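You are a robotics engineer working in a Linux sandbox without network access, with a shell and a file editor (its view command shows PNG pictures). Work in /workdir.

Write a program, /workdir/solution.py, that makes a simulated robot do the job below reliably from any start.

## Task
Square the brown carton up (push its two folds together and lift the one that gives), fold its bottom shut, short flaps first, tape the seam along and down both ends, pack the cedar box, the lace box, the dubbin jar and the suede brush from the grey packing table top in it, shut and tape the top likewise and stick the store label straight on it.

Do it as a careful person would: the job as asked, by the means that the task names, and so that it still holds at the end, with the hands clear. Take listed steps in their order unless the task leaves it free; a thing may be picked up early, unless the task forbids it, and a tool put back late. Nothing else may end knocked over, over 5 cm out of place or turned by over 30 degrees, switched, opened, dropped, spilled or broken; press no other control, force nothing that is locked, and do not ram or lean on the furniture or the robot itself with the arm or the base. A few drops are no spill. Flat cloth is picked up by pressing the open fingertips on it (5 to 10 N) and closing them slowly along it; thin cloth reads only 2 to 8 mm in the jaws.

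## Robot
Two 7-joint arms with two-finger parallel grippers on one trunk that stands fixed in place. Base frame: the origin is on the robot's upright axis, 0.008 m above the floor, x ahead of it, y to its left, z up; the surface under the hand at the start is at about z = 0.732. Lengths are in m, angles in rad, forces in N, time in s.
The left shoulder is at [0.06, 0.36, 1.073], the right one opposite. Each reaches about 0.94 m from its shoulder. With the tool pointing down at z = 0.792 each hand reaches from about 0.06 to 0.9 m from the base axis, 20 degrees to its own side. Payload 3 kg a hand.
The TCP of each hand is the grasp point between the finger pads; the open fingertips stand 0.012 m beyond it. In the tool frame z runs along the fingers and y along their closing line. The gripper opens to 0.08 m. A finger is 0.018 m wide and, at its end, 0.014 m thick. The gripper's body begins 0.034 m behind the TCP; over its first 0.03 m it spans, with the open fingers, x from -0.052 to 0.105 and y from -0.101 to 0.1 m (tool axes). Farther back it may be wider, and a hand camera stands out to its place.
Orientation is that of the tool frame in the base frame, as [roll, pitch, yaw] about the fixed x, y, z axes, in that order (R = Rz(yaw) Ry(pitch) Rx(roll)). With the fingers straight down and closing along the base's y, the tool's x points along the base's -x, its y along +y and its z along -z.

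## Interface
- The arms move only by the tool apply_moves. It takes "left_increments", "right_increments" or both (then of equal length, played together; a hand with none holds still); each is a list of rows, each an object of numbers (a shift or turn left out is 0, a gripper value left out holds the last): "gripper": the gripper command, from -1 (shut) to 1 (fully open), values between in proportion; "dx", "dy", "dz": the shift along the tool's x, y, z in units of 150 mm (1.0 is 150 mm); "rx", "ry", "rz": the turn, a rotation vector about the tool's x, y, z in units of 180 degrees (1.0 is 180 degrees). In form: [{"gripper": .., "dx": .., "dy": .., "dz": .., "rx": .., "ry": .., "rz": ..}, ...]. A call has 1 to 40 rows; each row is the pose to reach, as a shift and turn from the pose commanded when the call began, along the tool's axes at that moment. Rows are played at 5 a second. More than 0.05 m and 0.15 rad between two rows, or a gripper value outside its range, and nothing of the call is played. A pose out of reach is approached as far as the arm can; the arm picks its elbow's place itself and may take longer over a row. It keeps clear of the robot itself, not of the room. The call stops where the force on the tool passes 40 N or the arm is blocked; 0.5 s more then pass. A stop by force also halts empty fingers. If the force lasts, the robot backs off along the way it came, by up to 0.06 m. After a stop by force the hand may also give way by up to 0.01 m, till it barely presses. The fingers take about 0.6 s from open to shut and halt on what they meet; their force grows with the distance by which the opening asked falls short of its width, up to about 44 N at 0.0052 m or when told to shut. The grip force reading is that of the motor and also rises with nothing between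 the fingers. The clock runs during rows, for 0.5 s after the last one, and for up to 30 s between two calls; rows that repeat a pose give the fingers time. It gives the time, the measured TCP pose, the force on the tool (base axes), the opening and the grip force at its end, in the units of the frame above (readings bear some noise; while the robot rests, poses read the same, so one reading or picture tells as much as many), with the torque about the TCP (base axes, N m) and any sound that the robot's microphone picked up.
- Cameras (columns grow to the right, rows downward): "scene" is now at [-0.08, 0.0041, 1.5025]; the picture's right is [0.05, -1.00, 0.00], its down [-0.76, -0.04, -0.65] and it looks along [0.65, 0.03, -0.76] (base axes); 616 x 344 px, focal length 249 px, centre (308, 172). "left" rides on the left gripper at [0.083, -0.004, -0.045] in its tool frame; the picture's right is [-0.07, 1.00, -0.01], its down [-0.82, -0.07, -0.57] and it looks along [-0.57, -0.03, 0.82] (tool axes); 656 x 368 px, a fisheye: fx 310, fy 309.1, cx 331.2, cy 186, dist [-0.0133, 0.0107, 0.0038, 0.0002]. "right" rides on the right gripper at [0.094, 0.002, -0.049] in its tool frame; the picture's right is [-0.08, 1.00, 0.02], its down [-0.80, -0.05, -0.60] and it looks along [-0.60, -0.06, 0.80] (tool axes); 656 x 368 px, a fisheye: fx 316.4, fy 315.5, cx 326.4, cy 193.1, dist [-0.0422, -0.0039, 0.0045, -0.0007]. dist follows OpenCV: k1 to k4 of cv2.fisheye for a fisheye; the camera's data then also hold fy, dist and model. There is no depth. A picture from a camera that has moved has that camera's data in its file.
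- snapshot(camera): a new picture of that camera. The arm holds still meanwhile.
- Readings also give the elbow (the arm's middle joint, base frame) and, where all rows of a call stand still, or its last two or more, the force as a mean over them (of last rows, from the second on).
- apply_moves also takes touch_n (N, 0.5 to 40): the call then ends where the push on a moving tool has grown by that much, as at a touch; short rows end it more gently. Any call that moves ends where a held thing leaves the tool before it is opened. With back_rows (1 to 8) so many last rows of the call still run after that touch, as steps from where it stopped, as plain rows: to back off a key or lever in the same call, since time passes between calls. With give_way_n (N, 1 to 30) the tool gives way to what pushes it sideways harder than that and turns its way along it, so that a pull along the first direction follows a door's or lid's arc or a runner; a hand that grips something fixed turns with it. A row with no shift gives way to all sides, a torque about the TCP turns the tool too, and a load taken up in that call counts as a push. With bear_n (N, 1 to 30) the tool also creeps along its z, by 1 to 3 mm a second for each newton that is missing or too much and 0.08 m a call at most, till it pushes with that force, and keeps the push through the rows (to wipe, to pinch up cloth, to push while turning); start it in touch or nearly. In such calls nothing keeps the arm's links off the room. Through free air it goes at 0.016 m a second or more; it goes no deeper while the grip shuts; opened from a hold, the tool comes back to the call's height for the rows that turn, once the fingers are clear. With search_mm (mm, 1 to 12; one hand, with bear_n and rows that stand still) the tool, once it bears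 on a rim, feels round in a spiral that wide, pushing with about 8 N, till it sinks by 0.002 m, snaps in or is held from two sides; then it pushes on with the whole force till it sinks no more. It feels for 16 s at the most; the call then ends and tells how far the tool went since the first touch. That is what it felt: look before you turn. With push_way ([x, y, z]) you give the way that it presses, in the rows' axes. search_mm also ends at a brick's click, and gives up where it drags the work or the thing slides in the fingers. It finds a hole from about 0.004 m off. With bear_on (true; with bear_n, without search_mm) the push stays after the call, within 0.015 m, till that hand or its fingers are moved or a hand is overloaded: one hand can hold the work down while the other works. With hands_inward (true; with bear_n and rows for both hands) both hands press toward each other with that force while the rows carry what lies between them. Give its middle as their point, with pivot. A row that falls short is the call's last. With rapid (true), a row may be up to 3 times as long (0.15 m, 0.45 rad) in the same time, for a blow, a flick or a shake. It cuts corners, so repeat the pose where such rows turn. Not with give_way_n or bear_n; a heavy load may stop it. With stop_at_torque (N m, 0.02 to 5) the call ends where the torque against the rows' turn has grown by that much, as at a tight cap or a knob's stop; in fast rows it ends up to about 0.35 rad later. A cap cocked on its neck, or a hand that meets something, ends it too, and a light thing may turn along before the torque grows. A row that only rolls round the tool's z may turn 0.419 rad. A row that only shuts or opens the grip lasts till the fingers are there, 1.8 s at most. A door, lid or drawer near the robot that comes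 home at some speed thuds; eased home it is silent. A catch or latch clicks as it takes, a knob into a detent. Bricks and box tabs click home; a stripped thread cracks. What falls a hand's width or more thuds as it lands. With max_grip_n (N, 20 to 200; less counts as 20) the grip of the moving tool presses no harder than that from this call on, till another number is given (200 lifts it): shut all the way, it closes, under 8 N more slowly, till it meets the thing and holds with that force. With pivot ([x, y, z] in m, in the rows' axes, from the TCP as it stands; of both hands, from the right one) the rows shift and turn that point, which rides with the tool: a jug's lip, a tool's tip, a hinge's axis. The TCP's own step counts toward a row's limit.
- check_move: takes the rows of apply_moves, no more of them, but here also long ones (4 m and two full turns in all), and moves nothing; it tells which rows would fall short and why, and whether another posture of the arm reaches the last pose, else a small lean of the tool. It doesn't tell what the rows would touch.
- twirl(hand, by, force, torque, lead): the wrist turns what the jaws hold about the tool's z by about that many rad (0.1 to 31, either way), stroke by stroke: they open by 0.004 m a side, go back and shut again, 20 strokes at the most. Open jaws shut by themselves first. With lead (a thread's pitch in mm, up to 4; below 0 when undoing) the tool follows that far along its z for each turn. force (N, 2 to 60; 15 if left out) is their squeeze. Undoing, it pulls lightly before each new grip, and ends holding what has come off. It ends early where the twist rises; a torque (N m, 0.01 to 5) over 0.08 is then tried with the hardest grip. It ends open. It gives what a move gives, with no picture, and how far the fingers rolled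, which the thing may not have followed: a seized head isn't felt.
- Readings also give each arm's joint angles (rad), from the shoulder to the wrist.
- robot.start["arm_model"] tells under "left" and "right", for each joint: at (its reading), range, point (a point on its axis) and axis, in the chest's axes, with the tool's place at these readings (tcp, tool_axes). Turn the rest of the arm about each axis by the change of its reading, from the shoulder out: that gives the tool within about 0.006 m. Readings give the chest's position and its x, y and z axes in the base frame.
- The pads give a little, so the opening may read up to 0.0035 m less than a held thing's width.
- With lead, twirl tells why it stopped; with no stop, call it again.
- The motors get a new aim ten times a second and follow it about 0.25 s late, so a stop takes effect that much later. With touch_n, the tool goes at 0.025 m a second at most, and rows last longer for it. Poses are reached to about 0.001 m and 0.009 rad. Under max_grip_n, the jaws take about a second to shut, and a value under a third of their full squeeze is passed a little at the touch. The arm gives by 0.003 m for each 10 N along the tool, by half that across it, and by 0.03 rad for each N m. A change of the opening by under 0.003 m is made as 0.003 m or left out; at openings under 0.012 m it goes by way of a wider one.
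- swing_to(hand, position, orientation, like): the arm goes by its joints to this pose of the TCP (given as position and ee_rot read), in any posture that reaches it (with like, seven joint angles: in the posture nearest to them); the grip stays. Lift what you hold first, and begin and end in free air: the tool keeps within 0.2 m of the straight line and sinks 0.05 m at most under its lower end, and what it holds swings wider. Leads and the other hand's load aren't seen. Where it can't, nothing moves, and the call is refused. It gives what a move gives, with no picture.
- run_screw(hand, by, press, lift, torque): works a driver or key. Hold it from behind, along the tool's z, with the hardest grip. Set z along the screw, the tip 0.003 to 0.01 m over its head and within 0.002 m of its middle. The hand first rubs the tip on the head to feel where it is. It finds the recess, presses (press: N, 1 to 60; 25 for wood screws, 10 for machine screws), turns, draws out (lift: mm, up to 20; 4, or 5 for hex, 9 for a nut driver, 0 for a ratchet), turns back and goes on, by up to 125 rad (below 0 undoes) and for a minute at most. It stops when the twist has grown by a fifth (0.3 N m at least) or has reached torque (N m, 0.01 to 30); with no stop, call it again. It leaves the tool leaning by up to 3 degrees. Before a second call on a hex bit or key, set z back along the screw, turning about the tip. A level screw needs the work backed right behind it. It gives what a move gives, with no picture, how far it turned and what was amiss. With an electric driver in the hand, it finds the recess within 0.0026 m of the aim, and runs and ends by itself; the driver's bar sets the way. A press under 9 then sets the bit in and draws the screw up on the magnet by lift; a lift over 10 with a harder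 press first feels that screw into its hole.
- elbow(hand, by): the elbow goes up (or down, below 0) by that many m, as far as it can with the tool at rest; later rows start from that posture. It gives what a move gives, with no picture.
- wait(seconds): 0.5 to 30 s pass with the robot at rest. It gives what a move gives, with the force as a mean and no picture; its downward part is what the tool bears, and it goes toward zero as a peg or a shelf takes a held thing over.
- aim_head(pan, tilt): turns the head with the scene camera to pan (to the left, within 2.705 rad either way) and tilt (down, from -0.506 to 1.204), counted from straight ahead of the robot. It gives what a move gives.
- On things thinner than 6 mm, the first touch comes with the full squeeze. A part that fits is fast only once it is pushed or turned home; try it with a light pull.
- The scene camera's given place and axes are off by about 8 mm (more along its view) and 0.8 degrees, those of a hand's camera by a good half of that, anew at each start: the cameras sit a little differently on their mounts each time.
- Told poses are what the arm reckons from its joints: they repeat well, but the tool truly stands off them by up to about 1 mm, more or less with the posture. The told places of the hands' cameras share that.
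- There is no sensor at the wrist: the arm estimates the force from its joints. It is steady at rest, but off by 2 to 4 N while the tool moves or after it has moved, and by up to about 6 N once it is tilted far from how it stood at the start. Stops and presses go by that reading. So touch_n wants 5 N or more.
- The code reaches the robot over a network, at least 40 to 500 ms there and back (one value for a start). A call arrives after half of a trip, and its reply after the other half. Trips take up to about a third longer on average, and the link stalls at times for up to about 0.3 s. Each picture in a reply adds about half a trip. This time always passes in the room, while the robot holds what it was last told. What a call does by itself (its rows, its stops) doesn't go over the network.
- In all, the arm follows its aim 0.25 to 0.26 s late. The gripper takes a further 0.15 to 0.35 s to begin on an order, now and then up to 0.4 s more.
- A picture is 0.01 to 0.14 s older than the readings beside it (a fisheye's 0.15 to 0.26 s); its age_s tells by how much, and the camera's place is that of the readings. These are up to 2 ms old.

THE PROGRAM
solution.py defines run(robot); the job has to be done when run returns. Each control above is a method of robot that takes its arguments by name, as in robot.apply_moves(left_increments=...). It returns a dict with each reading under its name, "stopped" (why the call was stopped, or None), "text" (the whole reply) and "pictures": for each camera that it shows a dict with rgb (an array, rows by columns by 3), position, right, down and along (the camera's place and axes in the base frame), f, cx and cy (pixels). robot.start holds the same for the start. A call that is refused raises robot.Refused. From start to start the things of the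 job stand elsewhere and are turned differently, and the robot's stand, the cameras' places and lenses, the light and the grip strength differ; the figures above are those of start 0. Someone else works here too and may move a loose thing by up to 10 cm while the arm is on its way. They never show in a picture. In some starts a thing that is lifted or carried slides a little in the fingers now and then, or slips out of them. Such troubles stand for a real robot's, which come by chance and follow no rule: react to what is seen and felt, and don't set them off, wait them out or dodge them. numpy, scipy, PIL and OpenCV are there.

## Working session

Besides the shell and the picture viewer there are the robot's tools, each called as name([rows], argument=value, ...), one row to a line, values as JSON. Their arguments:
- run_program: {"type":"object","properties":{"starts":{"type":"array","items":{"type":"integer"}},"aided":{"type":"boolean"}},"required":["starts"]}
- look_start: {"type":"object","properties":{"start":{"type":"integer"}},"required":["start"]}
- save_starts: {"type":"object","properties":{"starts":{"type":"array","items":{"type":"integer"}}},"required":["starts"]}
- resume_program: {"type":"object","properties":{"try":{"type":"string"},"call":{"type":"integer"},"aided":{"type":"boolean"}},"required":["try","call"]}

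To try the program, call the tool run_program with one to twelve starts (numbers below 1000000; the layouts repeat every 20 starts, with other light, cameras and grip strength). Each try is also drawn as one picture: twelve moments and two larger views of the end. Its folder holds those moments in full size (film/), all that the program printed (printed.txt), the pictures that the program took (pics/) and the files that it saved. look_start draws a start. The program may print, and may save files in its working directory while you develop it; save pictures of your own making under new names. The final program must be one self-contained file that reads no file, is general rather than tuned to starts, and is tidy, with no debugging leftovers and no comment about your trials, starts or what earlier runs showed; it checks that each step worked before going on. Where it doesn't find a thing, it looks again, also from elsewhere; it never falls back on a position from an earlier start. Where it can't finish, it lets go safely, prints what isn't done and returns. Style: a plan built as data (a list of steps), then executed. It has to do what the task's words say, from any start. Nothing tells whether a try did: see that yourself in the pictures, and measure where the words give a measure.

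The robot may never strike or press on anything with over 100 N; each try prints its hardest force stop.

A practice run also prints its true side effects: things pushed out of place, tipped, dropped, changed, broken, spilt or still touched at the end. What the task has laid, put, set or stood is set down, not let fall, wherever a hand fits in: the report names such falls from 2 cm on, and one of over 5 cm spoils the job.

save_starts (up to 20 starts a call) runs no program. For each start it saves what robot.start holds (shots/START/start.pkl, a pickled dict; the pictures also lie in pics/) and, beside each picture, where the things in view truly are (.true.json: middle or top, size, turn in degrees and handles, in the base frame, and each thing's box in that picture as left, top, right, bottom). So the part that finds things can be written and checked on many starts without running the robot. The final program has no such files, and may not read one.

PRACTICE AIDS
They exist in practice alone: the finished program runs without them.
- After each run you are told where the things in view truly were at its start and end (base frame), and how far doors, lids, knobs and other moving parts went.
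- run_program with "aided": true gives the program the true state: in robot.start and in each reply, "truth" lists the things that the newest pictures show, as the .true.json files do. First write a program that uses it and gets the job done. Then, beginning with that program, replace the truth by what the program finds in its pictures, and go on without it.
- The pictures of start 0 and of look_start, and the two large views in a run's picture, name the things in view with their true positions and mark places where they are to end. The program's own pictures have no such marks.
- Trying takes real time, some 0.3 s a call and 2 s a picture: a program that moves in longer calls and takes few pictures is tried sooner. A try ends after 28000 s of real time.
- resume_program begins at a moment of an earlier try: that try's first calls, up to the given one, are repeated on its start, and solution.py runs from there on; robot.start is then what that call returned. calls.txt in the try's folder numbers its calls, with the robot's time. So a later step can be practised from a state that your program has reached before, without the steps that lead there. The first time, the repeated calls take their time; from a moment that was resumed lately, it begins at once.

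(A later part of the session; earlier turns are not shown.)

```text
truly, at the start (base frame, m): brown carton middle [0.515, 0.169, 0.734], turned -74.0 degrees; cedar box middle [0.598, 0.547, 0.75], turned 110.0 degrees; brown carton inside top [0.472, 0.157, 0.81], turned -74.0 degrees; lace box middle [0.615, 0.388, 0.745], turned 10.0 degrees; dubbin jar middle [0.738, 0.258, 0.754], turned 43.0 degrees; suede brush middle [0.496, 0.493, 0.748], turned -139.0 degrees; store label middle [0.676, -0.384, 0.807], turned -62.0 degrees; brown carton back wall middle [0.557, 0.025, 0.743], turned to 178.0 degrees (shut 90.0, open 0.0); brown carton back bottom flap middle [0.471, 0.001, 0.743], turned to 0.0 degrees (shut 90.0, open 0.0); brown carton back top flap middle [0.642, 0.05, 0.743], turned to 0.0 degrees (shut 90.0, open 0.0); red tape gun middle [0.684, -0.185, 0.761], turned -5.0 degrees; brown carton left wall middle [0.506, 0.203, 0.74], turned to 2.0 degrees (shut 90.0, open 0.0); brown carton front bottom flap middle [0.43, 0.145, 0.734], turned to 0.0 degrees (shut 90.0, open 0.0); brown carton left top flap middle [0.587, 0.226, 0.74], turned to 0.0 degrees (shut 90.0, open 0.0); brown carton front top flap middle [0.601, 0.194, 0.734], turned to 0.0 degrees (shut 90.0, open 0.0); brown carton left bottom flap middle [0.424, 0.18, 0.74], turned to 0.0 degrees (shut 90.0, open 0.0)
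truly, at the end (base frame, m): brown carton middle [0.542, 0.013, 0.858], turned 12.0 degrees; cedar box middle [0.598, 0.547, 0.75], turned 110.0 degrees; brown carton inside top [0.526, 0.088, 0.903], turned 12.0 degrees; lace box middle [0.615, 0.388, 0.745], turned 10.0 degrees; dubbin jar middle [0.738, 0.258, 0.754], turned 43.0 degrees; suede brush middle [0.496, 0.493, 0.748], turned -139.0 degrees; store label middle [0.676, -0.384, 0.807], turned -62.0 degrees; brown carton back bottom flap middle [0.523, 0.128, 0.917], turned to 78.4 degrees (shut 90.0, open 0.0); brown carton back wall middle [0.515, 0.165, 0.858], turned to 92.1 degrees (shut 90.0, open 0.0)
truly, parts that move: brown carton back wall turns from 90 (shut) to 0 (open) degrees: 178 at the start, 52.9 to 178 on the way, 92.1 at the end; brown carton back bottom flap turns from 90 (shut) to 0 (open) degrees: 0 at the start, -1.9 to 90.3 on the way, 78.4 at the end; brown carton back top flap turns from 90 (shut) to 0 (open) degrees: 0 at the start, 0 to 1.8 on the way, 0.8 at the end; brown carton left wall turns from 90 (shut) to 0 (open) degrees: 2 at the start, 2 to 127.1 on the way, 87.9 at the end; brown carton front bottom flap turns from 90 (shut) to 0 (open) degrees: 0 at the start, -2.4 to 90.3 on the way, 78.4 at the end; brown carton left top flap turns from 90 (shut) to 0 (open) degrees: 0 at the start, 0 to 0 on the way, 0 at the end; brown carton front top flap turns from 90 (shut) to 0 (open) degrees: 0 at the start, 0 to 7.7 on the way, 0.6 at the end; brown carton left bottom flap turns from 90 (shut) to 0 (open) degrees: 0 at the start, 0 to 99.1 on the way, 89.4 at the end
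drop 0 mode 2 recovered in 131
1 the hands have no room at the fallen tape gun
1 the hands have no room at the fallen tape gun
1 the hands have no room at the fallen tape gun
drop 1 mode 3 NOT recovered
The carton is packed, taped and labelled.

start 153: the program ran to its end; ended at 1277 s after 577 calls; force stops 0; side effects: none; picture: runs/116_start153/film.png
truly, at the start (base frame, m): brown carton middle [0.45, 0.117, 0.746], turned -69.0 degrees; cedar box middle [0.621, 0.551, 0.763], turned -12.0 degrees; brown carton inside top [0.408, 0.101, 0.823], turned -69.0 degrees; lace box middle [0.605, 0.301, 0.758], turned 87.0 degrees; dubbin jar middle [0.514, 0.465, 0.767], turned 62.0 degrees; suede brush middle [0.454, 0.321, 0.761], turned 11.0 degrees; store label middle [0.644, -0.357, 0.82], turned -73.0 degrees; brown carton back wall middle [0.503, -0.023, 0.756], turned to 178.0 degrees (shut 90.0, open 0.0); brown carton back bottom flap middle [0.42, -0.055, 0.756], turned to 0.0 degrees (shut 90.0, open 0.0); brown carton back top flap middle [0.586, 0.008, 0.756], turned to 0.0 degrees (shut 90.0, open 0.0); red tape gun middle [0.512, -0.213, 0.774], turned 14.0 degrees; brown carton front bottom flap middle [0.367, 0.086, 0.746], turned to 0.0 degrees (shut 90.0, open 0.0); brown carton left wall middle [0.437, 0.15, 0.753], turned to 2.0 degrees (shut 90.0, open 0.0); brown carton left bottom flap middle [0.358, 0.12, 0.753], turned to 0.0 degrees (shut 90.0, open 0.0); brown carton front top flap middle [0.533, 0.148, 0.746], turned to 0.0 degrees (shut 90.0, open 0.0); brown carton left top flap middle [0.517, 0.18, 0.753], turned to 0.0 degrees (shut 90.0, open 0.0)
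truly, at the end (base frame, m): brown carton middle [0.524, 0.037, 0.871], turned 3.0 degrees; cedar box middle [0.621, 0.551, 0.763], turned -12.0 degrees; brown carton inside top [0.52, 0.113, 0.916], turned 3.0 degrees; lace box middle [0.614, 0.393, 0.758], turned 97.0 degrees; dubbin jar middle [0.514, 0.465, 0.767], turned 62.0 degrees; suede brush middle [0.458, 0.354, 0.761], turned 66.0 degrees; store label middle [0.644, -0.357, 0.82], turned -73.0 degrees; brown carton back bottom flap middle [0.524, 0.16, 0.945], turned to 52.8 degrees (shut 90.0, open 0.0); brown carton back wall middle [0.523, 0.19, 0.871], turned to 92.6 degrees (shut 90.0, open 0.0); brown carton left bottom flap middle [0.45, 0.108, 0.919], turned to 88.8 degrees (shut 90.0, open 0.0)
truly, parts that move: brown carton back wall turns from 90 (shut) to 0 (open) degrees: 178 at the start, 53 to 178 on the way, 92.6 at the end; brown carton back bottom flap turns from 90 (shut) to 0 (open) degrees: 0 at the start, -1.9 to 90.3 on the way, 52.8 at the end; brown carton back top flap turns from 90 (shut) to 0 (open) degrees: 0 at the start, -0.4 to 1.6 on the way, 1.2 at the end; brown carton front bottom flap turns from 90 (shut) to 0 (open) degrees: 0 at the start, -2.4 to 90.3 on the way, 52.9 at the end; brown carton left wall turns from 90 (shut) to 0 (open) degrees: 2 at the start, 2 to 127 on the way, 87.4 at the end; brown carton left bottom flap turns from 90 (shut) to 0 (open) degrees: 0 at the start, 0 to 96.3 on the way, 88.8 at the end; brown carton front top flap turns from 90 (shut) to 0 (open) degrees: 0 at the start, -1.1 to 7.5 on the way, 0.9 at the end; brown carton left top flap turns from 90 (shut) to 0 (open) degrees: 0 at the start, 0 to 0 on the way, -0 at the end
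drop 0 mode 3 recovered in 119
drop 1 mode 0 recovered in 205
drop 2 mode 1 recovered in 169
3 the hands have no room at the fallen tape gun
3 the hands have no room at the fallen tape gun
3 the hands have no room at the fallen tape gun
drop 3 mode 2 NOT recovered
The carton is packed, taped and labelled.

start 155: the program ran to its end; ended at 576 s after 323 calls; force stops 0; side effects: none; picture: runs/116_start155/film.png
truly, at the start (base frame, m): brown carton middle [0.592, 0.039, 0.742], turned -52.0 degrees; cedar box middle [0.571, 0.498, 0.759], turned -10.0 degrees; brown carton inside top [0.557, 0.012, 0.819], turned -52.0 degrees; lace box middle [0.783, 0.422, 0.754], turned 18.0 degrees; dubbin jar middle [0.654, 0.27, 0.763], turned 43.0 degrees; suede brush middle [0.56, 0.288, 0.757], turned -93.0 degrees; store label middle [0.51, -0.435, 0.816], turned -95.0 degrees; red tape gun middle [0.526, -0.265, 0.77], turned 5.0 degrees; brown carton back bottom flap middle [0.614, -0.134, 0.751], turned to 0.0 degrees (shut 90.0, open 0.0); brown carton back wall middle [0.684, -0.079, 0.751], turned to 178.0 degrees (shut 90.0, open 0.0); brown carton front bottom flap middle [0.522, -0.015, 0.742], turned to 0.0 degrees (shut 90.0, open 0.0); brown carton left bottom flap middle [0.504, 0.015, 0.749], turned to 0.0 degrees (shut 90.0, open 0.0); brown carton back top flap middle [0.754, -0.025, 0.751], turned to 0.0 degrees (shut 90.0, open 0.0); brown carton left wall middle [0.571, 0.067, 0.749], turned to 2.0 degrees (shut 90.0, open 0.0); brown carton left top flap middle [0.638, 0.119, 0.749], turned to 0.0 degrees (shut 90.0, open 0.0); label feeder middle [0.547, -0.439, 0.778], turned -95.0 degrees
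truly, at the end (base frame, m): brown carton middle [0.54, 0.012, 0.867], turned 5.0 degrees; cedar box middle [0.571, 0.498, 0.759], turned -10.0 degrees; brown carton inside top [0.534, 0.088, 0.912], turned 5.0 degrees; lace box middle [0.783, 0.422, 0.754], turned 18.0 degrees; dubbin jar middle [0.723, 0.302, 0.763], turned 56.0 degrees; suede brush middle [0.49, 0.382, 0.757], turned -100.0 degrees; store label middle [0.51, -0.435, 0.816], turned -95.0 degrees; label feeder middle [0.547, -0.439, 0.778], turned -95.0 degrees; red tape gun middle [0.308, -0.321, 0.77], turned -12.0 degrees; brown carton back bottom flap middle [0.536, 0.135, 0.941], turned to 52.9 degrees (shut 90.0, open 0.0); brown carton back wall middle [0.534, 0.165, 0.867], turned to 92.6 degrees (shut 90.0, open 0.0)
truly, parts that move: brown carton back bottom flap turns from 90 (shut) to 0 (open) degrees: 0 at the start, -1.9 to 90.3 on the way, 52.9 at the end; brown carton back wall turns from 90 (shut) to 0 (open) degrees: 178 at the start, 52.3 to 178 on the way, 92.6 at the end; brown carton front bottom flap turns from 90 (shut) to 0 (open) degrees: 0 at the start, -2.4 to 90.3 on the way, 52.9 at the end; brown carton left bottom flap turns from 90 (shut) to 0 (open) degrees: 0 at the start, 0 to 97.1 on the way, 88.8 at the end; brown carton back top flap turns from 90 (shut) to 0 (open) degrees: 0 at the start, -0.1 to 1.3 on the way, 1.3 at the end; brown carton left wall turns from 90 (shut) to 0 (open) degrees: 2 at the start, 2 to 127.7 on the way, 87.4 at the end; brown carton left top flap turns from 90 (shut) to 0 (open) degrees: 0 at the start, 0 to 0.3 on the way, 0.3 at the end; brown carton front top flap turns from 90 (shut) to 0 (open) degrees: 0 at the start,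 -0.2 to 6.4 on the way, -0.2 at the end
0 the right hand is empty
0 the tape gun is nowhere to be seen
0 the tape gun is nowhere to be seen
drop 0 mode 3 NOT recovered
The carton is packed, taped and labelled.
```

```bash
cd /workdir && sed -n 1,420p src/60_steps.py
```

```text
# ---------------------------------------------------------------- the steps

def calibrate(bench, views, flat, height_doubt, spans):
    """Fit the flat carton's place and the cameras' errors to each other."""
    fit = fit_outline(views, lambda v: Place(v[:3], v[3]).put(KINDS['flat carton'].solids), flat.values,
                      [0.03, 0.03, height_doubt, 5], 'tan', spans=spans, loose=list(bench.cameras.values()))
    expect(fit.agreement > 0.6, 'the views of the flat carton do not agree')
    return Place(fit.values[:3], fit.values[3])


def slot_depth(views, flat):
    """How clearly the slots between the upper flaps show where they would be, away from the fold that gives."""
    across = flat.world(lattice(np.arange(-0.047, -0.022, 0.002),
                                [-0.11, -0.095, -0.08, 0.08, 0.095, 0.11], FLAT_THICKNESS))
    return sum(np.ptp(sample(view.contrast('white'), view.pixels(across)).mean(1)) for view in views)


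def survey(bench):
    arms = bench.arms
    for wide in bench.overviews():
        flat = find('flat carton', wide, Place((0.6, 0, TABLE_HEIGHT), -90), (0.32, 0.5), agreement=0)
        if flat:
            break
    expect(flat, 'the flat carton is nowhere to be seen')
    facing, close = Place(flat.origin, heading(flat.origin)), []
    arms.both([Pose(facing(-0.04, 0.17 * side, 0.3), leaning(-side * facing.s, 5, side * facing.s))
               for side in (1, -1)], hold=1)
    close += bench.look(*HANDS)
    arms.both([Pose(facing(-0.1, 0.135 * side, 0.27), pointing(-Z, -facing.e)) for side in (1, -1)], hold=1)
    close += bench.look(*HANDS)
    flat = calibrate(bench, wide + close, flat, 0.015, (0.03, 0.02, 0.012, 0.006, 0.003))
    flat = max(flat, flat.shifted(turn=180), key=lambda place: slot_depth(close, place))

    feeling = fingertip(flat(z=FLAT_THICKNESS), pointing(-Z, -facing.e), 0)
    arms.both((feeling.moved(0.12 * Z), watching('right', flat)))
    arms.move('left', feeling.moved(0.012 * Z), step=0.02)
    expect(arms.move('left', feeling.moved(-0.012 * Z), step=0.002, touch_n=6),
           'the carton is not felt where it is seen')
    arms.bear('left', 8)
    height = arms.pose('left').p[2] - TIP - FLAT_THICKNESS - 0.002
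    bench.rise('left')
    flat = calibrate(bench, wide + close, Place([*flat.origin[:2], height], flat.yaw), 0.0001, (0.006, 0.003, 0.002))

    table = bench.find_fixture('table', wide, Place((0.4, 0, height), 0), (0.25, 0.4))
    bench.things, bench.carton = {'table': table}, Carton(flat, 'lying', FLAT_ANGLE)
    for name, e, s, reach in (('blue store box', 0.59, 0.41, 0.09), ('green store box', 0.59, -0.41, 0.09),
                              ('leaflet', 0.47, 0, 0.2)):
        bench.things[name] = bench.find_fixture(name, wide, table.shifted(e, s), (reach, reach))
    for name in ('tape gun', 'label', *GOODS):
        expect(bench.find(name, wide + close, agreement=0.48) or bench.seek(name, HANDS),
               f'the {name} is nowhere to be seen')


def pick_up(bench, hand, name, hold, heights, widths, force):
    """Take a thing at the pose hold(place), looking at it from each of the heights on the way down."""
    arms = bench.arms
    for _ in range(4):
        pose = hold(bench.hover(hand, name, hold, heights))
        arms.move(hand, pose.moved(0.035 * Z))
        if not arms.move(hand, pose, step=0.005, touch_n=12):
            if widths[0] < arms.shut(hand, force) < widths[1]:
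                return pose
            arms.release(hand, pose.width)
        bench.rise(hand)
    raise Trouble(f'the fingers do not get hold of the {name}')


def take(bench, name, grip):
    """Pick one of the goods up with the left hand; grip(place) tells the turn and lean of the hand."""
    width = GOODS[name].size[1]
    widths = (width - 0.008, width + 0.004)

    def hold(place):
        pose = gripping(name, place, *grip(place))
        expect(ease('left', pose, bench.solids_round(name)) > -0.003, f'the hand has no room at the {name}')
        return pose

    bench.arms.move('right', lookout('right'))
    pose = pick_up(bench, 'left', name, hold, (0.12, 0.05), widths, 20)
    bench.arms.holds['left'] = Hold(widths[0], lambda: (bench.rise('left'), set_down(bench, 'left', pose)))


def set_down(bench, hand, pose, height=0.25):
    """Carry what a hand holds to a pose on the table, coming from that height, and let go."""
    arms = bench.arms
    arms.move(hand, within_reach(hand, pose.moved(height * Z).jaws(0)), pose.moved(0.035 * Z).jaws(0), step=0.03)
    arms.move(hand, pose.jaws(0), step=0.003, touch_n=9)
    arms.release(hand, pose.width)
    bench.rise(hand)


def lay_down(bench, hand):
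    """Lower what a hand holds onto whatever is under it, and let go."""
    arms = bench.arms
    if arms.holds[hand]:
        with contextlib.suppress(Trouble):
            arms.shift(hand, (0.03 - bench.things['table'].local(arms.aim[hand].p)[2]) * Z, step=0.005, touch_n=8)
            arms.release(hand, JAW_LIMIT)
            bench.rise(hand)


def carry(bench, name, spot, grip):
    height = 0.065 if bench.carton.stance == 'lying' else 0.22
    take(bench, name, lambda place: grip)
    bench.arms.move('left', within_reach('left', bench.arms.aim['left'].moved(height * Z)), step=0.025)
    set_down(bench, 'left', gripping(name, spot, *grip), height)
    bench.find_again('left', name, spot)


def stroke(bench, hand, start, shift):
    """Set the fingertips down at a pose, and shift them while they bear on what is under them."""
    arms = bench.arms
    bench.descend(hand, start.moved(0.03 * Z), hold=2)
    arms.move(hand, start.moved(0.001 * Z), step=0.003, touch_n=8)
    arms.move(hand, *[arms.aim[hand]] * 6, arms.aim[hand].moved(shift),
              step=0.006, bear_n={'left': 7, 'right': 10}[hand])
    bench.rise(hand)


def top_of(name, place):
    return place.shifted(z=GOODS[name].size[2])


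def drag(bench, name, shift, R):
    place = bench.hover('left', name, lambda place: dragging(top_of(name, place), R), (0.12, 0.05))
    stroke(bench, 'left', dragging(top_of(name, place), R), shift)
    bench.find_again('left', name, place.moved(shift))


def move_aside(bench, names, room):
    """Bring one of these goods to a better spot, if there is any. Tells whether there was."""
    things = bench.things

    def way_to_drag(name):
        place, solids = things[name], bench.solids_round(name)
        if possible_grips(name, place, solids, 0.003):
            return None
        return choose_drag('left', top_of(name, place), place.world(wireframe(KINDS[name].solids)), solids,
                           lambda shift: possible_grips(name, place.moved(shift), solids, 0.015))

    carries = ((carry, name, choose_parking(things, name, bench.solids_round(name), room, bench.work, margin))
               for margin in (0.012, 0.003) for name in names)
    drags = ((drag, name, way_to_drag(name)) for name in names)
    for move, name, way in itertools.chain(carries, drags):
        if way:
            move(bench, name, *way)
            return True
    return False


def make_room(bench):
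    things = bench.things
    bench.work = choose_work_place(things)
    bench.squaring = choose_squaring_place(things, bench.carton.place, bench.work)
    room = room_needed(bench.carton.place, bench.squaring, bench.work)
    for _ in range(3 * len(GOODS)):
        if not move_aside(bench, [name for name in GOODS if not can_stay(things, name, room, bench.work)], room):
            break


def slide_carton(bench):
    """Two fingertips press on the flat carton and slide it to where there is room at both folds."""
    arms, goal, flat = bench.arms, bench.squaring, bench.see_carton().place
    for _ in range(7):
        if flat.near(goal, 0.008, 3):
            return
        path = [place for place in sliding_path(flat, goal, 13) if abs(wrap(place.yaw - flat.yaw)) < 62]
        hold = sliding_hold(path)
        arms.both(sliding(flat, hold, 0.08), sliding(flat, hold, 0.012))
        arms.both(sliding(flat, hold, 0.001), step=0.003)
        arms.both(*[sliding(place, hold, 0.001) for place in path[:1] * 6 + path],
                  step=0.012, turn=0.05, hold=1, bear_n=8)
        bench.rise(*HANDS)
        flat = bench.see_carton({'place': path[-1]}, {}).place
    raise Trouble('the flat carton does not slide into place')


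def square_up(bench):
    """Push the folds together, lift the one that gives, and bend the creases past square to keep the carton open."""
    arms, tube = bench.arms, lying_place(bench.work)
    carton = bench.see_carton({'angle': FLAT_ANGLE}, {'angle': 25}, {'angle': 55}, {'angle': 66, 'place': tube})
    start, bite = (FLAT_ANGLE, next(bench.bites)) if carton.angle < 4.5 else (carton.angle, -0.001)
    flat, end = carton.place.shifted(SHORT * (1 - cos(start)) / 2), tube.shifted(0.035)
    squeeze = np.interp(start, [2, 13, 45], [0.01, 0.009, 0.002])
    arms.both(prising(flat, start, -0.03, 0.14), prising(flat, start, -0.022, 0.03))
    arms.both(prising(flat, start, -0.02, 0.005), step=0.005)
    arms.both(prising(flat, start, -0.014, 0, bite), prising(flat, start, squeeze, 0, bite), step=0.002, hold=1)
    stages = [stage for stage in ((6, 0.011), (13, 0.009), (20, 0.006), (28, 0.004)) if stage[0] > start]
    arms.both(*[prising(flat, *stage, 0, bite) for stage in [(start, squeeze), *stages]], step=0.005, hold=2)
    if (arms.force('right') - arms.force('left')) @ flat.e / 2 > 15:
        arms.both(prising(flat, start, squeeze, 0, bite), prising(flat, start, -0.02, 0.002), step=0.005)
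        raise Trouble('the fold does not give')
    arms.both(prising(flat, max(start, 45), 0.003), *[overbending(flat, *stage) for stage in OVERBENDING],
              step=0.008, hold=1)
    arms.both(*[overbending(flat.toward(end, share), *CARRYING) for share in np.linspace(0, 1, 10)],
              step=0.01, turn=0.05)
    arms.both(*[overbending(end, *stage) for stage in EASING], step=0.008)
    arms.both([arms.aim[hand].moved(0.01 * Z + out * end.e) for hand, out in zip(HANDS, (-0.02, 0.065))], step=0.008)
    bench.rise(*HANDS)
    carton = bench.see_carton({'angle': 66, 'place': tube}, {})
    expect(carton.angle > 48, 'the carton does not stay open')
    expect(carton.place.near(tube, 0.05, 20), 'the carton slipped')


def stand_on_top(bench):
    """Stand the open carton up by one of its bottom flaps."""
    arms, stand = bench.arms, bench.work.shifted(turn=CROSSWISE)
    standing = {'stance': 'on flaps', 'angle': 69, 'place': stand}
    carton = bench.see_carton({}, standing)
    if carton.stance == 'lying':
        tube, height = carton.place, SHORT * sin(carton.angle) + BOARD
        pinch = upending(tube, height, 0, 0, width=0.04)
        arms.move('left', lookout('left', 0.1, -0.15))
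        arms.move('right', Pose(pinch.p + 0.09 * Z - 0.05 * tube.s, rot(-tube.e, 35) @ pinch.R, 0.04),
                  pinch.moved(-0.042 * tube.s))
        arms.move('right', pinch, step=0.012)
        arms.pinch_flap('right')
        arms.move('right', *[upending(tube.toward(stand, angle / 90), height, angle, 0.012 + 0.055 * ramp(angle, 0, 40))
                             for angle in range(0, 91, 10)], upending(stand, height, 90, 0.012), step=0.015)
        arms.move('right', upending(stand, height, 90, 0), step=0.003, hold=1)
        arms.release('right', 0.04)
        arms.move('right', upending(stand, height, 90, 0.02, 0.04),
                  upending(stand.shifted(s=-0.01), height, 90, 0.04, 0.04))
        expect(bench.see_carton(standing, {}).stance == 'on flaps', 'the carton does not stand')


def crease_bottom_short_flaps(bench):
    arms, rim = bench.arms, bench.see_carton().rim
    arms.both(on_bottom_short_flaps(rim, 0, 0.04, 0.08), on_bottom_short_flaps(rim, 0, 0.015))
    arms.both(*[on_bottom_short_flaps(rim, angle) for angle in (*range(0, 120, 15), 119, 119, *range(105, 29, -15))],
              step=0.01)
    arms.both(on_bottom_short_flaps(rim, 0, 0.02), on_bottom_short_flaps(rim, 0, 0.04, 0.08))
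    carton = bench.see_carton({'angle': 87, 'flaps': SHORTS_IN}, {'angle': 75, 'flaps': SHORTS_IN})
    expect(carton.angle > 81, 'the short flaps do not hold the carton square')


def turn_lengthwise(bench):
    """Carry the standing carton to the work place by a long flap."""
    arms, start = bench.arms, bench.see_carton({}, {'place': bench.work}).place

    def pinch(place, up, width):
        return Pose(place(0, -(SHORT + BOARD) / 2, RIM_ON_FLAPS + FLAP - 0.02 + up), pointing(-Z, place.e), width)

    arms.move('right', pinch(start, 0.08, 0.04), pinch(start, 0.04, 0.04))
    arms.move('right', pinch(start, 0, 0.04), step=0.012)
    arms.pinch_flap('right')
    arms.move('right', *[pinch(start.toward(bench.work, share), 0.015, 0) for share in np.linspace(0, 1, 8)],
              step=0.015, turn=0.1)
    arms.move('right', pinch(bench.work, 0, 0), step=0.003, hold=1)
    arms.release('right', 0.03)
    arms.shift('right', 0.07 * Z)
    place = bench.see_carton({'place': bench.work, 'flaps': SHORTS_IN}).place
    expect(place.near(bench.work, 0.025, 8), 'the carton is not at the work place')


def carton_at_work_place(bench, *guesses):
    """Measure the carton; if it has been pushed off the work place, carry it back between both hands first."""
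    arms, carton = bench.arms, bench.see_carton(*guesses)
    if carton.place.near(bench.work, 0.028, 10) or min(carton.flaps) < -20:
        return carton
    hold = (180, 0.088) if carton.stance == 'upright' else (0, 0.025)
    arms.both(clamping(carton.place, *hold, -0.06, 0.15), clamping(carton.place, *hold, -0.015, 0), step=0.03)
    arms.both(*[clamping(carton.place, *hold, 0.0045, lift) for lift in (0, 0.006)],
              *[clamping(bench.work, *hold, *stage) for stage in ((0.0045, 0.006), (0.0045, 0), (-0.015, 0))],
              step=0.003, turn=0.03)
    arms.both(clamping(bench.work, *hold, -0.025, 0.02), clamping(bench.work, *hold, -0.06, 0.15))
    return bench.see_carton({'place': bench.work})


def crease_top_short_flaps(bench):
    creased = {'flaps': SPREAD_SHORTS_IN}
    arms, rim = bench.arms, bench.see_carton({}, creased).rim
    arms.both(on_top_short_flaps(rim, 0, 0.02, 0.1), on_top_short_flaps(rim, 0, 0.018))
    arms.both(*[on_top_short_flaps(rim, angle) for angle in (0, 10, 20, *range(30, 120, 15), 119, 119, 90, 65, 45)],
              step=0.01)
    arms.both(on_top_short_flaps(rim, 45, up=0.1))
    expect(min(bench.see_carton(creased, {}).flaps[1::2]) > 45, 'a short flap springs back too far')


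def fold_long_flaps(bench):
    """The left hand keeps the short flaps down till the first long flap is over them, then folds the second."""
    arms, carton = bench.arms, carton_at_work_place(bench, {}, {'flaps': HALF_SHUT})
    rim, empty = carton.rim, carton.stance == 'on flaps'
    angles = [-10, 0, 12, 24, 36, 48] if empty else [-80, -60, -45, -30, -15, 0, 15, 30, 48]

    def on_flap_at(hand, angle, up=0.0):
        return on_long_flap(rim, hand, angle, up, by_edge=empty)

    arms.both((holding_short_flaps(rim, 0.12), on_flap_at('right', angles[0], 0.06 if empty else 0.14)),
              (holding_short_flaps(rim, 0.06), on_flap_at('right', angles[0], 0.015 if empty else 0.03)))
    arms.move('left', holding_short_flaps(rim, 0), step=0.01, hold=1)
    arms.move('right', *[on_flap_at('right', angle) for angle in angles[1:]], step=0.008, hold=1)
    arms.move('left', holding_short_flaps(rim, 0.115), holding_short_flaps(rim, 0.13).moved(0.08 * rim.s), step=0.02)
    arms.move('right', *[on_flap_at('right', angle) for angle in (57, 68, 79, 90)],
              on_flap_at('right', 90, -0.003), step=0.008, hold=1)
    arms.bear('right', 14)
    arms.move('left', on_flap_at('left', angles[0], 0.05 if empty else 0.12),
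              on_flap_at('left', angles[0], 0.015 if empty else 0.03))
    arms.move('left', *[on_flap_at('left', angle) for angle in (*angles[1:], 60, 75, 90)],
              on_flap_at('left', 90, -0.004), step=0.01, hold=3)
    arms.both(*[[on_flap_at(hand, angle) for hand in HANDS] for angle in (75, 60, 45, 30, 15)], step=0.012)
    arms.both([on_flap_at(hand, 0, 0.03) for hand in HANDS])
    arms.settle(*HANDS)
    expect(min(bench.see_carton({'flaps': HALF_SHUT}, {}).flaps[::2]) > 25, 'a long flap springs back too far')


def fetch_gun(bench):
    """Take the gun by its handle, with a finger braced against the roll, and rear it up. Returns its seat."""
    arms, things = bench.arms, bench.things
    feeder = solids_of(things, ['label'])

    def seat_at(place):
        gap = min(clearance(rearing_gun(spot.shifted(e), 0).world(hand_points(0.05)), feeder)
                  for spot in (place, bench.gun_place or place) for e in (-0.017, 0.004))
        return GUN_SEAT if gap > 0.006 else HIGH_GUN_SEAT

    def behind_roll(place):
        return rearing_gun(place.shifted(-0.017), 0, seat_at(place)).jaws(0.05)

    pick_up(bench, 'right', 'tape gun', behind_roll, (0.2, 0.1), (0.015, 0.03), 200)
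    seat, place = seat_at(things['tape gun']), things['tape gun'].shifted(0.004)
    bench.gun_place = bench.gun_place or things['tape gun']
    arms.release('right', 0.027)
    arms.move('right', rearing_gun(place, 0, seat), step=0.003)
    arms.shut('right')
    arms.holds['right'] = Hold(0.015, lambda: (bench.rise('right', height=0.44), return_gun(bench, seat)))
    arms.move('right', *[rearing_gun(place, share, seat) for share in np.linspace(0.1, 1, 10)], step=0.015, turn=0.1)
    return seat


def lower_gun(arms, pose):
    """Bring the hanging gun down to a pose. Tells by how much it meets something too early, as when it has slid."""
    arms.move('right', pose.moved(0.135 * Z), hold=1)
    touched = arms.move('right', pose, step=0.005, touch_n=8)
    return arms.pose('right').p[2] - pose.p[2] if touched else 0


def return_gun(bench, seat):
    arms, place = bench.arms, bench.gun_place
    early = lower_gun(arms, rearing_gun(place, 1, seat))
    seat = (seat[0] - (early + 0.003) * (early > 0.002), seat[1])
    arms.move('right', *[rearing_gun(place, share, seat) for share in np.linspace(1, 0.02, 11)], step=0.012, turn=0.1)
    arms.move('right', rearing_gun(place, 0, seat), step=0.002, touch_n=10)
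    arms.release('right', 0.05)
    bench.things['tape gun'], bench.gun_place = place, None
    arms.shift('right', -0.01 * place.e)
    bench.rise('right')


def see_fallen_gun(bench):
    """Find the gun wherever it has fallen, and measure its pose from close by."""
    table = bench.things['table']
    for wide in bench.overviews():
        for name in ('leaflet', 'label'):      # the gun may have knocked them aside
            bench.find(name, wide, near=bench.things[name])
        gun = find_fallen_gun(wide, table)
        if gun:
            hand, place = 'left' if bench.work.local(gun.p)[1] > 0.05 else 'right', Place(gun.p, 0)
            close = bench.watch(place, [hand])[:1]
            bench.arms.move(hand, within_reach(hand, Pose(place(z=0.32), upright(180))), hold=1)
            gun = find_fallen_gun(wide[:2] + close + bench.look(hand), table)
            if hand == 'left':
                bench.park(hand)
        log('FALLEN', gun and (gun.world([0, 0, 0.029]), round(heading(gun.R[:, 0])), gun.R[2].round(2)), [TRUE.get('red tape gun', {}).get(k) for k in ('centre', 'yaw', 'tilt', 'call')])  # DEV
        if gun:
            return gun
    raise Trouble('the tape gun is nowhere to be seen')


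def swing_gun(bench, place, side, lean):
    """Lift the fallen gun by its handle's end till it hangs, and lay it at home with its nose away from the camera.

    The fingers' friction keeps it from hanging plumb, so the hand rocks to and fro to point its nose the right way.
    """
    arms, home = bench.arms, bench.gun_place.shifted(s=GUN_HANDLE_Y)

    def follow(*poses):
        arms.move('right', *[within_reach('right', pose) for pose in poses], step=0.015)

    def at_home(lean, e, up):
        return at_handle_end(home, -1, lean, e, up)

    grip = at_handle_end(place, side, lean)
    bench.descend('right', grip.moved(0.05 * Z))
    arms.move('right', grip, step=0.005, touch_n=10)
    expect(0.015 < arms.shut('right', 20) < 0.04, 'the fingers do not get hold of the tape gun')
    arms.holds['right'] = Hold(0.015, lambda: lay_down(bench, 'right'))
    past_carton = bench.work.local([place(0.1), place(0.2)])[:, 1].max() > -0.13
    height = 0.31 + (bench.work.local(bench.carton.rim(z=FLAP))[2] if past_carton else 0.14)
    rise = height - home.local(place.origin)[2]
    follow(*[at_handle_end(place, side, lean * cos(angle), 0.1 - 0.1 * cos(angle), rise * sin(angle))
             for angle in range(15, 91, 15)])
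    hang(bench)  # DEV
    follow(at_home(-35, 0, height), at_home(-35, 0, 0.4), at_home(30, 0, 0.38), at_home(30, 0, 0.32))
    hang(bench)  # DEV
    arms.shift('right', -0.08 * Z, step=0.003, touch_n=7)
    length = home.local(arms.pose('right').p)[2]
    follow(*[at_home(30 - 1.2 * angle, -length * sin(angle), length * cos(angle)) for angle in range(10, 51, 10)],
           at_home(-30, -0.185, 0.12), at_home(-20, -0.135, 0.06))
    arms.move('right', at_home(-20, -0.135, 0.033), step=0.004, touch_n=10)
    arms.release('right', grip.width)
    bench.rise('right')


def remedies(bench, gun):
    """The moves that may help with a fallen gun, best first, each with its arguments or with None if it cannot be."""
    table, home = bench.things['table'], bench.gun_place
    solids = [*bench.solids_round('tape gun'), bench.carton.rim.world(block(LONG, SHORT, 0, foot=-RIM_ON_FLAPS)),
              bench.things['label'].world(block(LABEL_LENGTH, LABEL_WIDTH, FEEDER_HEIGHT))]
    with_table = [*solids, table.world(block(2, 2, 0.002, foot=-0.1))]

    def shove(will_do):
        return stroke, choose_shove(gun, solids, lambda gun: on_table(table, gun.world(GUN_AXLE)) > 0.07 and will_do(gun))

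    yield stroke, choose_tipping(gun, solids)
    for side in (-1, 1) if gun.R[2, 2] > 0 else (1, -1):
        yield swing_gun, choose_swing(gun, with_table, side, margin=0.004)
        yield shove(functools.partial(choose_swing, solids=with_table, side=side))
    yield shove(lambda moved: home.distance(Place(moved.p, 0)) < home.distance(Place(gun.p, 0)) - 0.04)
```

```bash
cd /workdir && sed -n 420,560p src/60_steps.py && cat src/70_plan.py
```

```text
def recover_gun(bench):
    """Bring a gun that has slipped from the fingers back to about its place, right side up."""
    for _ in range(7):
        gun = see_fallen_gun(bench)
        place = Place([*gun.p[:2], bench.gun_place.origin[2]], heading(gun.R[:, 0]))
        if gun.R[2, 2] > cos(12) and place.near(bench.gun_place, 0.03, 15):
            bench.things['tape gun'] = place
            return
        move, arguments = next((remedy for remedy in remedies(bench, gun) if remedy[1]), (None, None))
        expect(move, 'the hands have no room at the fallen tape gun')
        log('REMEDY', move.__name__, arguments[1:] if move is swing_gun else (arguments[0], arguments[2]))  # DEV
        move(bench, *arguments)
    raise Trouble('the tape gun does not lie as it should')


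class Roller:
    """The held gun's roller at the carton's face. A stage is its axle's (e, up) and the gun's pitch."""

    def __init__(self, arms, face, seat):
        self.arms, self.face, self.seat, self.opening = arms, face, seat, arms.width('right')

    def roll(self, *stages, **options):
        """Tells how far the roller then stands off its aim (e, up)."""
        arms, face, seat = self.arms, self.face, self.seat
        arms.move('right', *[taping(face, *stage, seat) for stage in stages], **options)
        expect(arms.width('right') < self.opening + 0.003, 'the gun is caught and twists in the fingers')
        log('ROLL', stages[-1][2], 'aim', (np.array(stages[-1][:2]) * 1000).round(1), 'give', ((face.local(gun_in_hand(arms.pose('right'), seat, GUN_ROLLER))[::2] - stages[-1][:2]) * 1000).round(1))  # DEV
        return face.local(gun_in_hand(arms.pose('right'), seat, GUN_ROLLER))[::2] - stages[-1][:2]

    def press(self, touch, way, pitch, newtons, give):
        """Press on where it is to touch, judging the force by the arm's give (m per N). Tells how deep it is aimed."""
        def lag(depth):
            return -self.roll((*np.add(touch, np.multiply(way, depth)), pitch), step=0.004, hold=1) @ way

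        free, depth = lag(-0.01), 0.001
        push = (lag(depth) - free) / give
        for _ in range(3):
            depth += (newtons - push) * give + 0.001 * (push < 2)
            push = (lag(depth) - free) / give
            grip_gives = self.arms.width('right') > self.opening + 0.0006
            if push > 0.8 * newtons or grip_gives:
                break
        return depth


def tape_up_far_end(arms, roller):
    face, r = roller.face, ROLLER_RADIUS
    over_seam = taping(face, END - 0.01, r + 0.008, 88, roller.seat)
    arms.move('right', over_seam.moved(0.135 * Z - 0.17 * face.s))
    expect(lower_gun(arms, over_seam) < 0.002, 'the gun has slid in the fingers')
    roller.roll((END + r + 0.02, r + 0.012, 88), (END + r + 0.014, -0.055, 88), step=0.02)
    depth = roller.press((END + r, -0.055), (-1, 0), 88, newtons=8.5, give=0.0011)
    roller.roll((END + r - depth, -0.003, 88), (END + r - 0.003, 0.008, 88), (END + 0.005, r + 0.012, 88), step=0.007)


def tape_along_seam(arms, roller):
    """The left hand lets go of the flaps once the tape holds them."""
    r = ROLLER_RADIUS
    depth = roller.press((END - 0.009, r), (0, -1), 88, newtons=13, give=0.0003)
    expect(roller.roll((END - 0.009, r - depth, 88))[0] < 0.004, 'the roller slides off the far edge')
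    roller.roll((0.02, r - depth, 88), step=0.01, hold=1)
    arms.shift('left', 0.03 * Z, step=0.01)
    arms.shift('left', 0.2 * roller.face.s + 0.05 * Z)
    arms.settle('left')
    roller.roll((-0.045, r - depth, 80), (0.002 - END, r - depth, 72), (-END - 0.01, r + 0.004 - depth, 70), step=0.01)
    roller.seat = (roller.seat[0] + depth - 0.004, roller.seat[1])
    roller.roll(*[(-END - r - 0.008, r, pitch) for pitch in range(70, 17, -13)], step=0.02)


def tape_down_near_end(arms, roller):
    """The left hand holds the carton down meanwhile."""
    face, r = roller.face, ROLLER_RADIUS
    arms.move('left', *[pressing(face, 0.05, s, up, 0.06) for s, up in ((0.2, 0.07), (0, 0.07), (0, 0.025))])
    arms.move('left', pressing(face, 0.05, 0, 0, 0.06), step=0.005)
    arms.bear('left', 18)
    roller.roll((-END - r - 0.012, -0.006, 18), step=0.008)
    depth = roller.press((-END - r, -0.006), (1, 0), 18, newtons=8.5, give=0.0005)
    roller.roll((depth + 0.001 - END - r, -0.05, 18), step=0.007, hold=1)
    roller.roll(*[(-END - r - 0.012, up, pitch) for up, pitch in ((-0.05, 18), (-0.01, 25), (0.04, 40))], step=0.015)
    arms.shift('left', 0.04 * Z, step=0.015)
    arms.settle('left')


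def tape_seen(views, face, points):
    """The share of points along the seam where the colour differs from that of the board on both sides."""
    across = np.linspace([-0.046, -0.017, 0.032], [-0.032, 0.017, 0.046], 8)
    differences = []
    for view in views:
        pixels = view.pixels(face.world(np.reshape(points, (-1, 1, 1, 3)) + across[..., None] * Y))
        colours = np.log(np.median([sample(channel, pixels) for channel in cv2.split(view.rgb)], axis=2))
        differences.append(np.linalg.norm(np.diff(colours), axis=0).min(1) * view.shows(pixels).all((1, 2)))
    log('TAPE', np.max(differences, axis=0).round(2))  # DEV
    return np.mean(np.max(differences, axis=0) > 0.13)


def is_taped(bench):
    """Whether tape is seen all along the shut carton's seam and down both of its ends."""
    face = bench.carton.face
    over_ends = {hand: Pose(face(0.135 * side, 0.06 * side, 0.08), pointing(-Z, side * (face.e + 0.25 * face.s)))
                 for hand, side in SIDE.items()}
    bench.arms.both([within_reach(hand, pose) for hand, pose in over_ends.items()], hold=1)
    views = bench.look(*HANDS)
    ends = [tape_seen([view], face, [(side * END, 0, -down) for down in (0.012, 0.02, 0.028, 0.036)])
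            for view, side in zip(views, (1, -1))]
    return min(tape_seen(views, face, patch(LONG - 0.02, 0, 0, count=(17, 1))), *ends) > 0.9


def hold_flaps_shut(arms, face):
    arms.both((holding_long_flaps(face, 0.1, JAW_LIMIT), lookout('right', 0.12, 0.1)))
    arms.move('left', holding_long_flaps(face, 0.06, JAW_LIMIT))
    closing = ((0.02, 0.08), (0.014, 0.065), (0.01, 0.05), (0.006, 0.035))
    arms.move('left', *[holding_long_flaps(face, up, width) for up, width in closing], step=0.008)
    arms.move('left', holding_long_flaps(face, -0.003, 0.035), step=0.003)
    arms.bear('left', 18)


def tape_seam(bench):
    arms, either_way = bench.arms, ({'flaps': HALF_SHUT}, {'flaps': SHUT})
    if bench.gun_place:
        bench.see_carton(*either_way)
        recover_gun(bench)
    face = carton_at_work_place(bench, *either_way).face
    if min(bench.carton.flaps) > 85 and is_taped(bench):
        bench.gun_place = None
        return
    hold_flaps_shut(arms, face)
    seat = fetch_gun(bench)
    bench.rise('right', height=0.42, step=0.025)
    roller = Roller(arms, face, seat)
    for stretch in (tape_up_far_end, tape_along_seam, tape_down_near_end):
        stretch(arms, roller)
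    arms.move('left', watching('left', bench.carton.place))
    roller.roll((-0.08, 0.06, 60), (0.05, 0.07, 80))
    return_gun(bench, roller.seat)
    bench.see_carton({'flaps': SHUT})
    expect(is_taped(bench), 'the tape does not run all along the seam and down both ends')


def turn_over(bench):
# ---------------------------------------------------------------- the plan

Step = namedtuple('Step', 'what do arguments', defaults=[()])
PLAN = [
    Step('find the things', survey),
    Step('make room on the table', make_room),
    Step('slide the flat carton clear', slide_carton),
    Step('square the carton up', square_up),
    Step('stand it bottom up', stand_on_top),
    Step('fold the short bottom flaps', crease_bottom_short_flaps),
    Step('turn the seam toward the robot', turn_lengthwise),
    Step('fold the long bottom flaps', fold_long_flaps),
    Step('tape the bottom', tape_seam),
    Step('turn the carton over', turn_over),
    Step('bend the long top flaps out', spread_long_flaps),
    *(Step(f'pack the {name}', pack, [name]) for name in GOODS),
    Step('fold the short top flaps', crease_top_short_flaps),
    Step('fold the long top flaps', fold_long_flaps),
    Step('tape the top', tape_seam),
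    Step('lay the label on', lay_label),
    Step('press the label down', press_label),
    Step('take the hands away', withdraw),
]


def let_go(bench):
    """Take the empty hands clear, then put back what is held. Tells whether all of that worked."""
    arms, worked = bench.arms, True
    farthest_across_first = sorted(HANDS, key=lambda hand: SIDE[hand] * arms.aim[hand].p[1])
    empty = [hand for hand in farthest_across_first if not arms.holds[hand]]
    moves = (arms.put_back, arms.back_off, functools.partial(bench.rise, height=0.35), bench.park)
    for move, hand in (*itertools.product(moves, empty), *itertools.product(moves, set(HANDS) - set(empty))):
        try:
            move(hand)
        except Trouble as trouble:
            print(f'While freeing the {hand} hand: {trouble}')
            worked = False
    return worked


def attempt(bench, step):
    for _ in range(6):
        try:
            step.do(bench, *step.arguments)
            return True
        except Trouble as trouble:
            print(f'Trying to {step.what}: {trouble}')
        if not any(let_go(bench) for _ in range(4)):
            break
    return False


def run(robot):
    bench = Bench(robot)
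    for number, step in enumerate(PLAN):
        if not attempt(bench, step):
            for hand in HANDS:
                lay_down(bench, hand)
            print('Not done:', '; '.join(left.what for left in PLAN[number:]))
            return
    print('The carton is packed, taped and labelled.')
```

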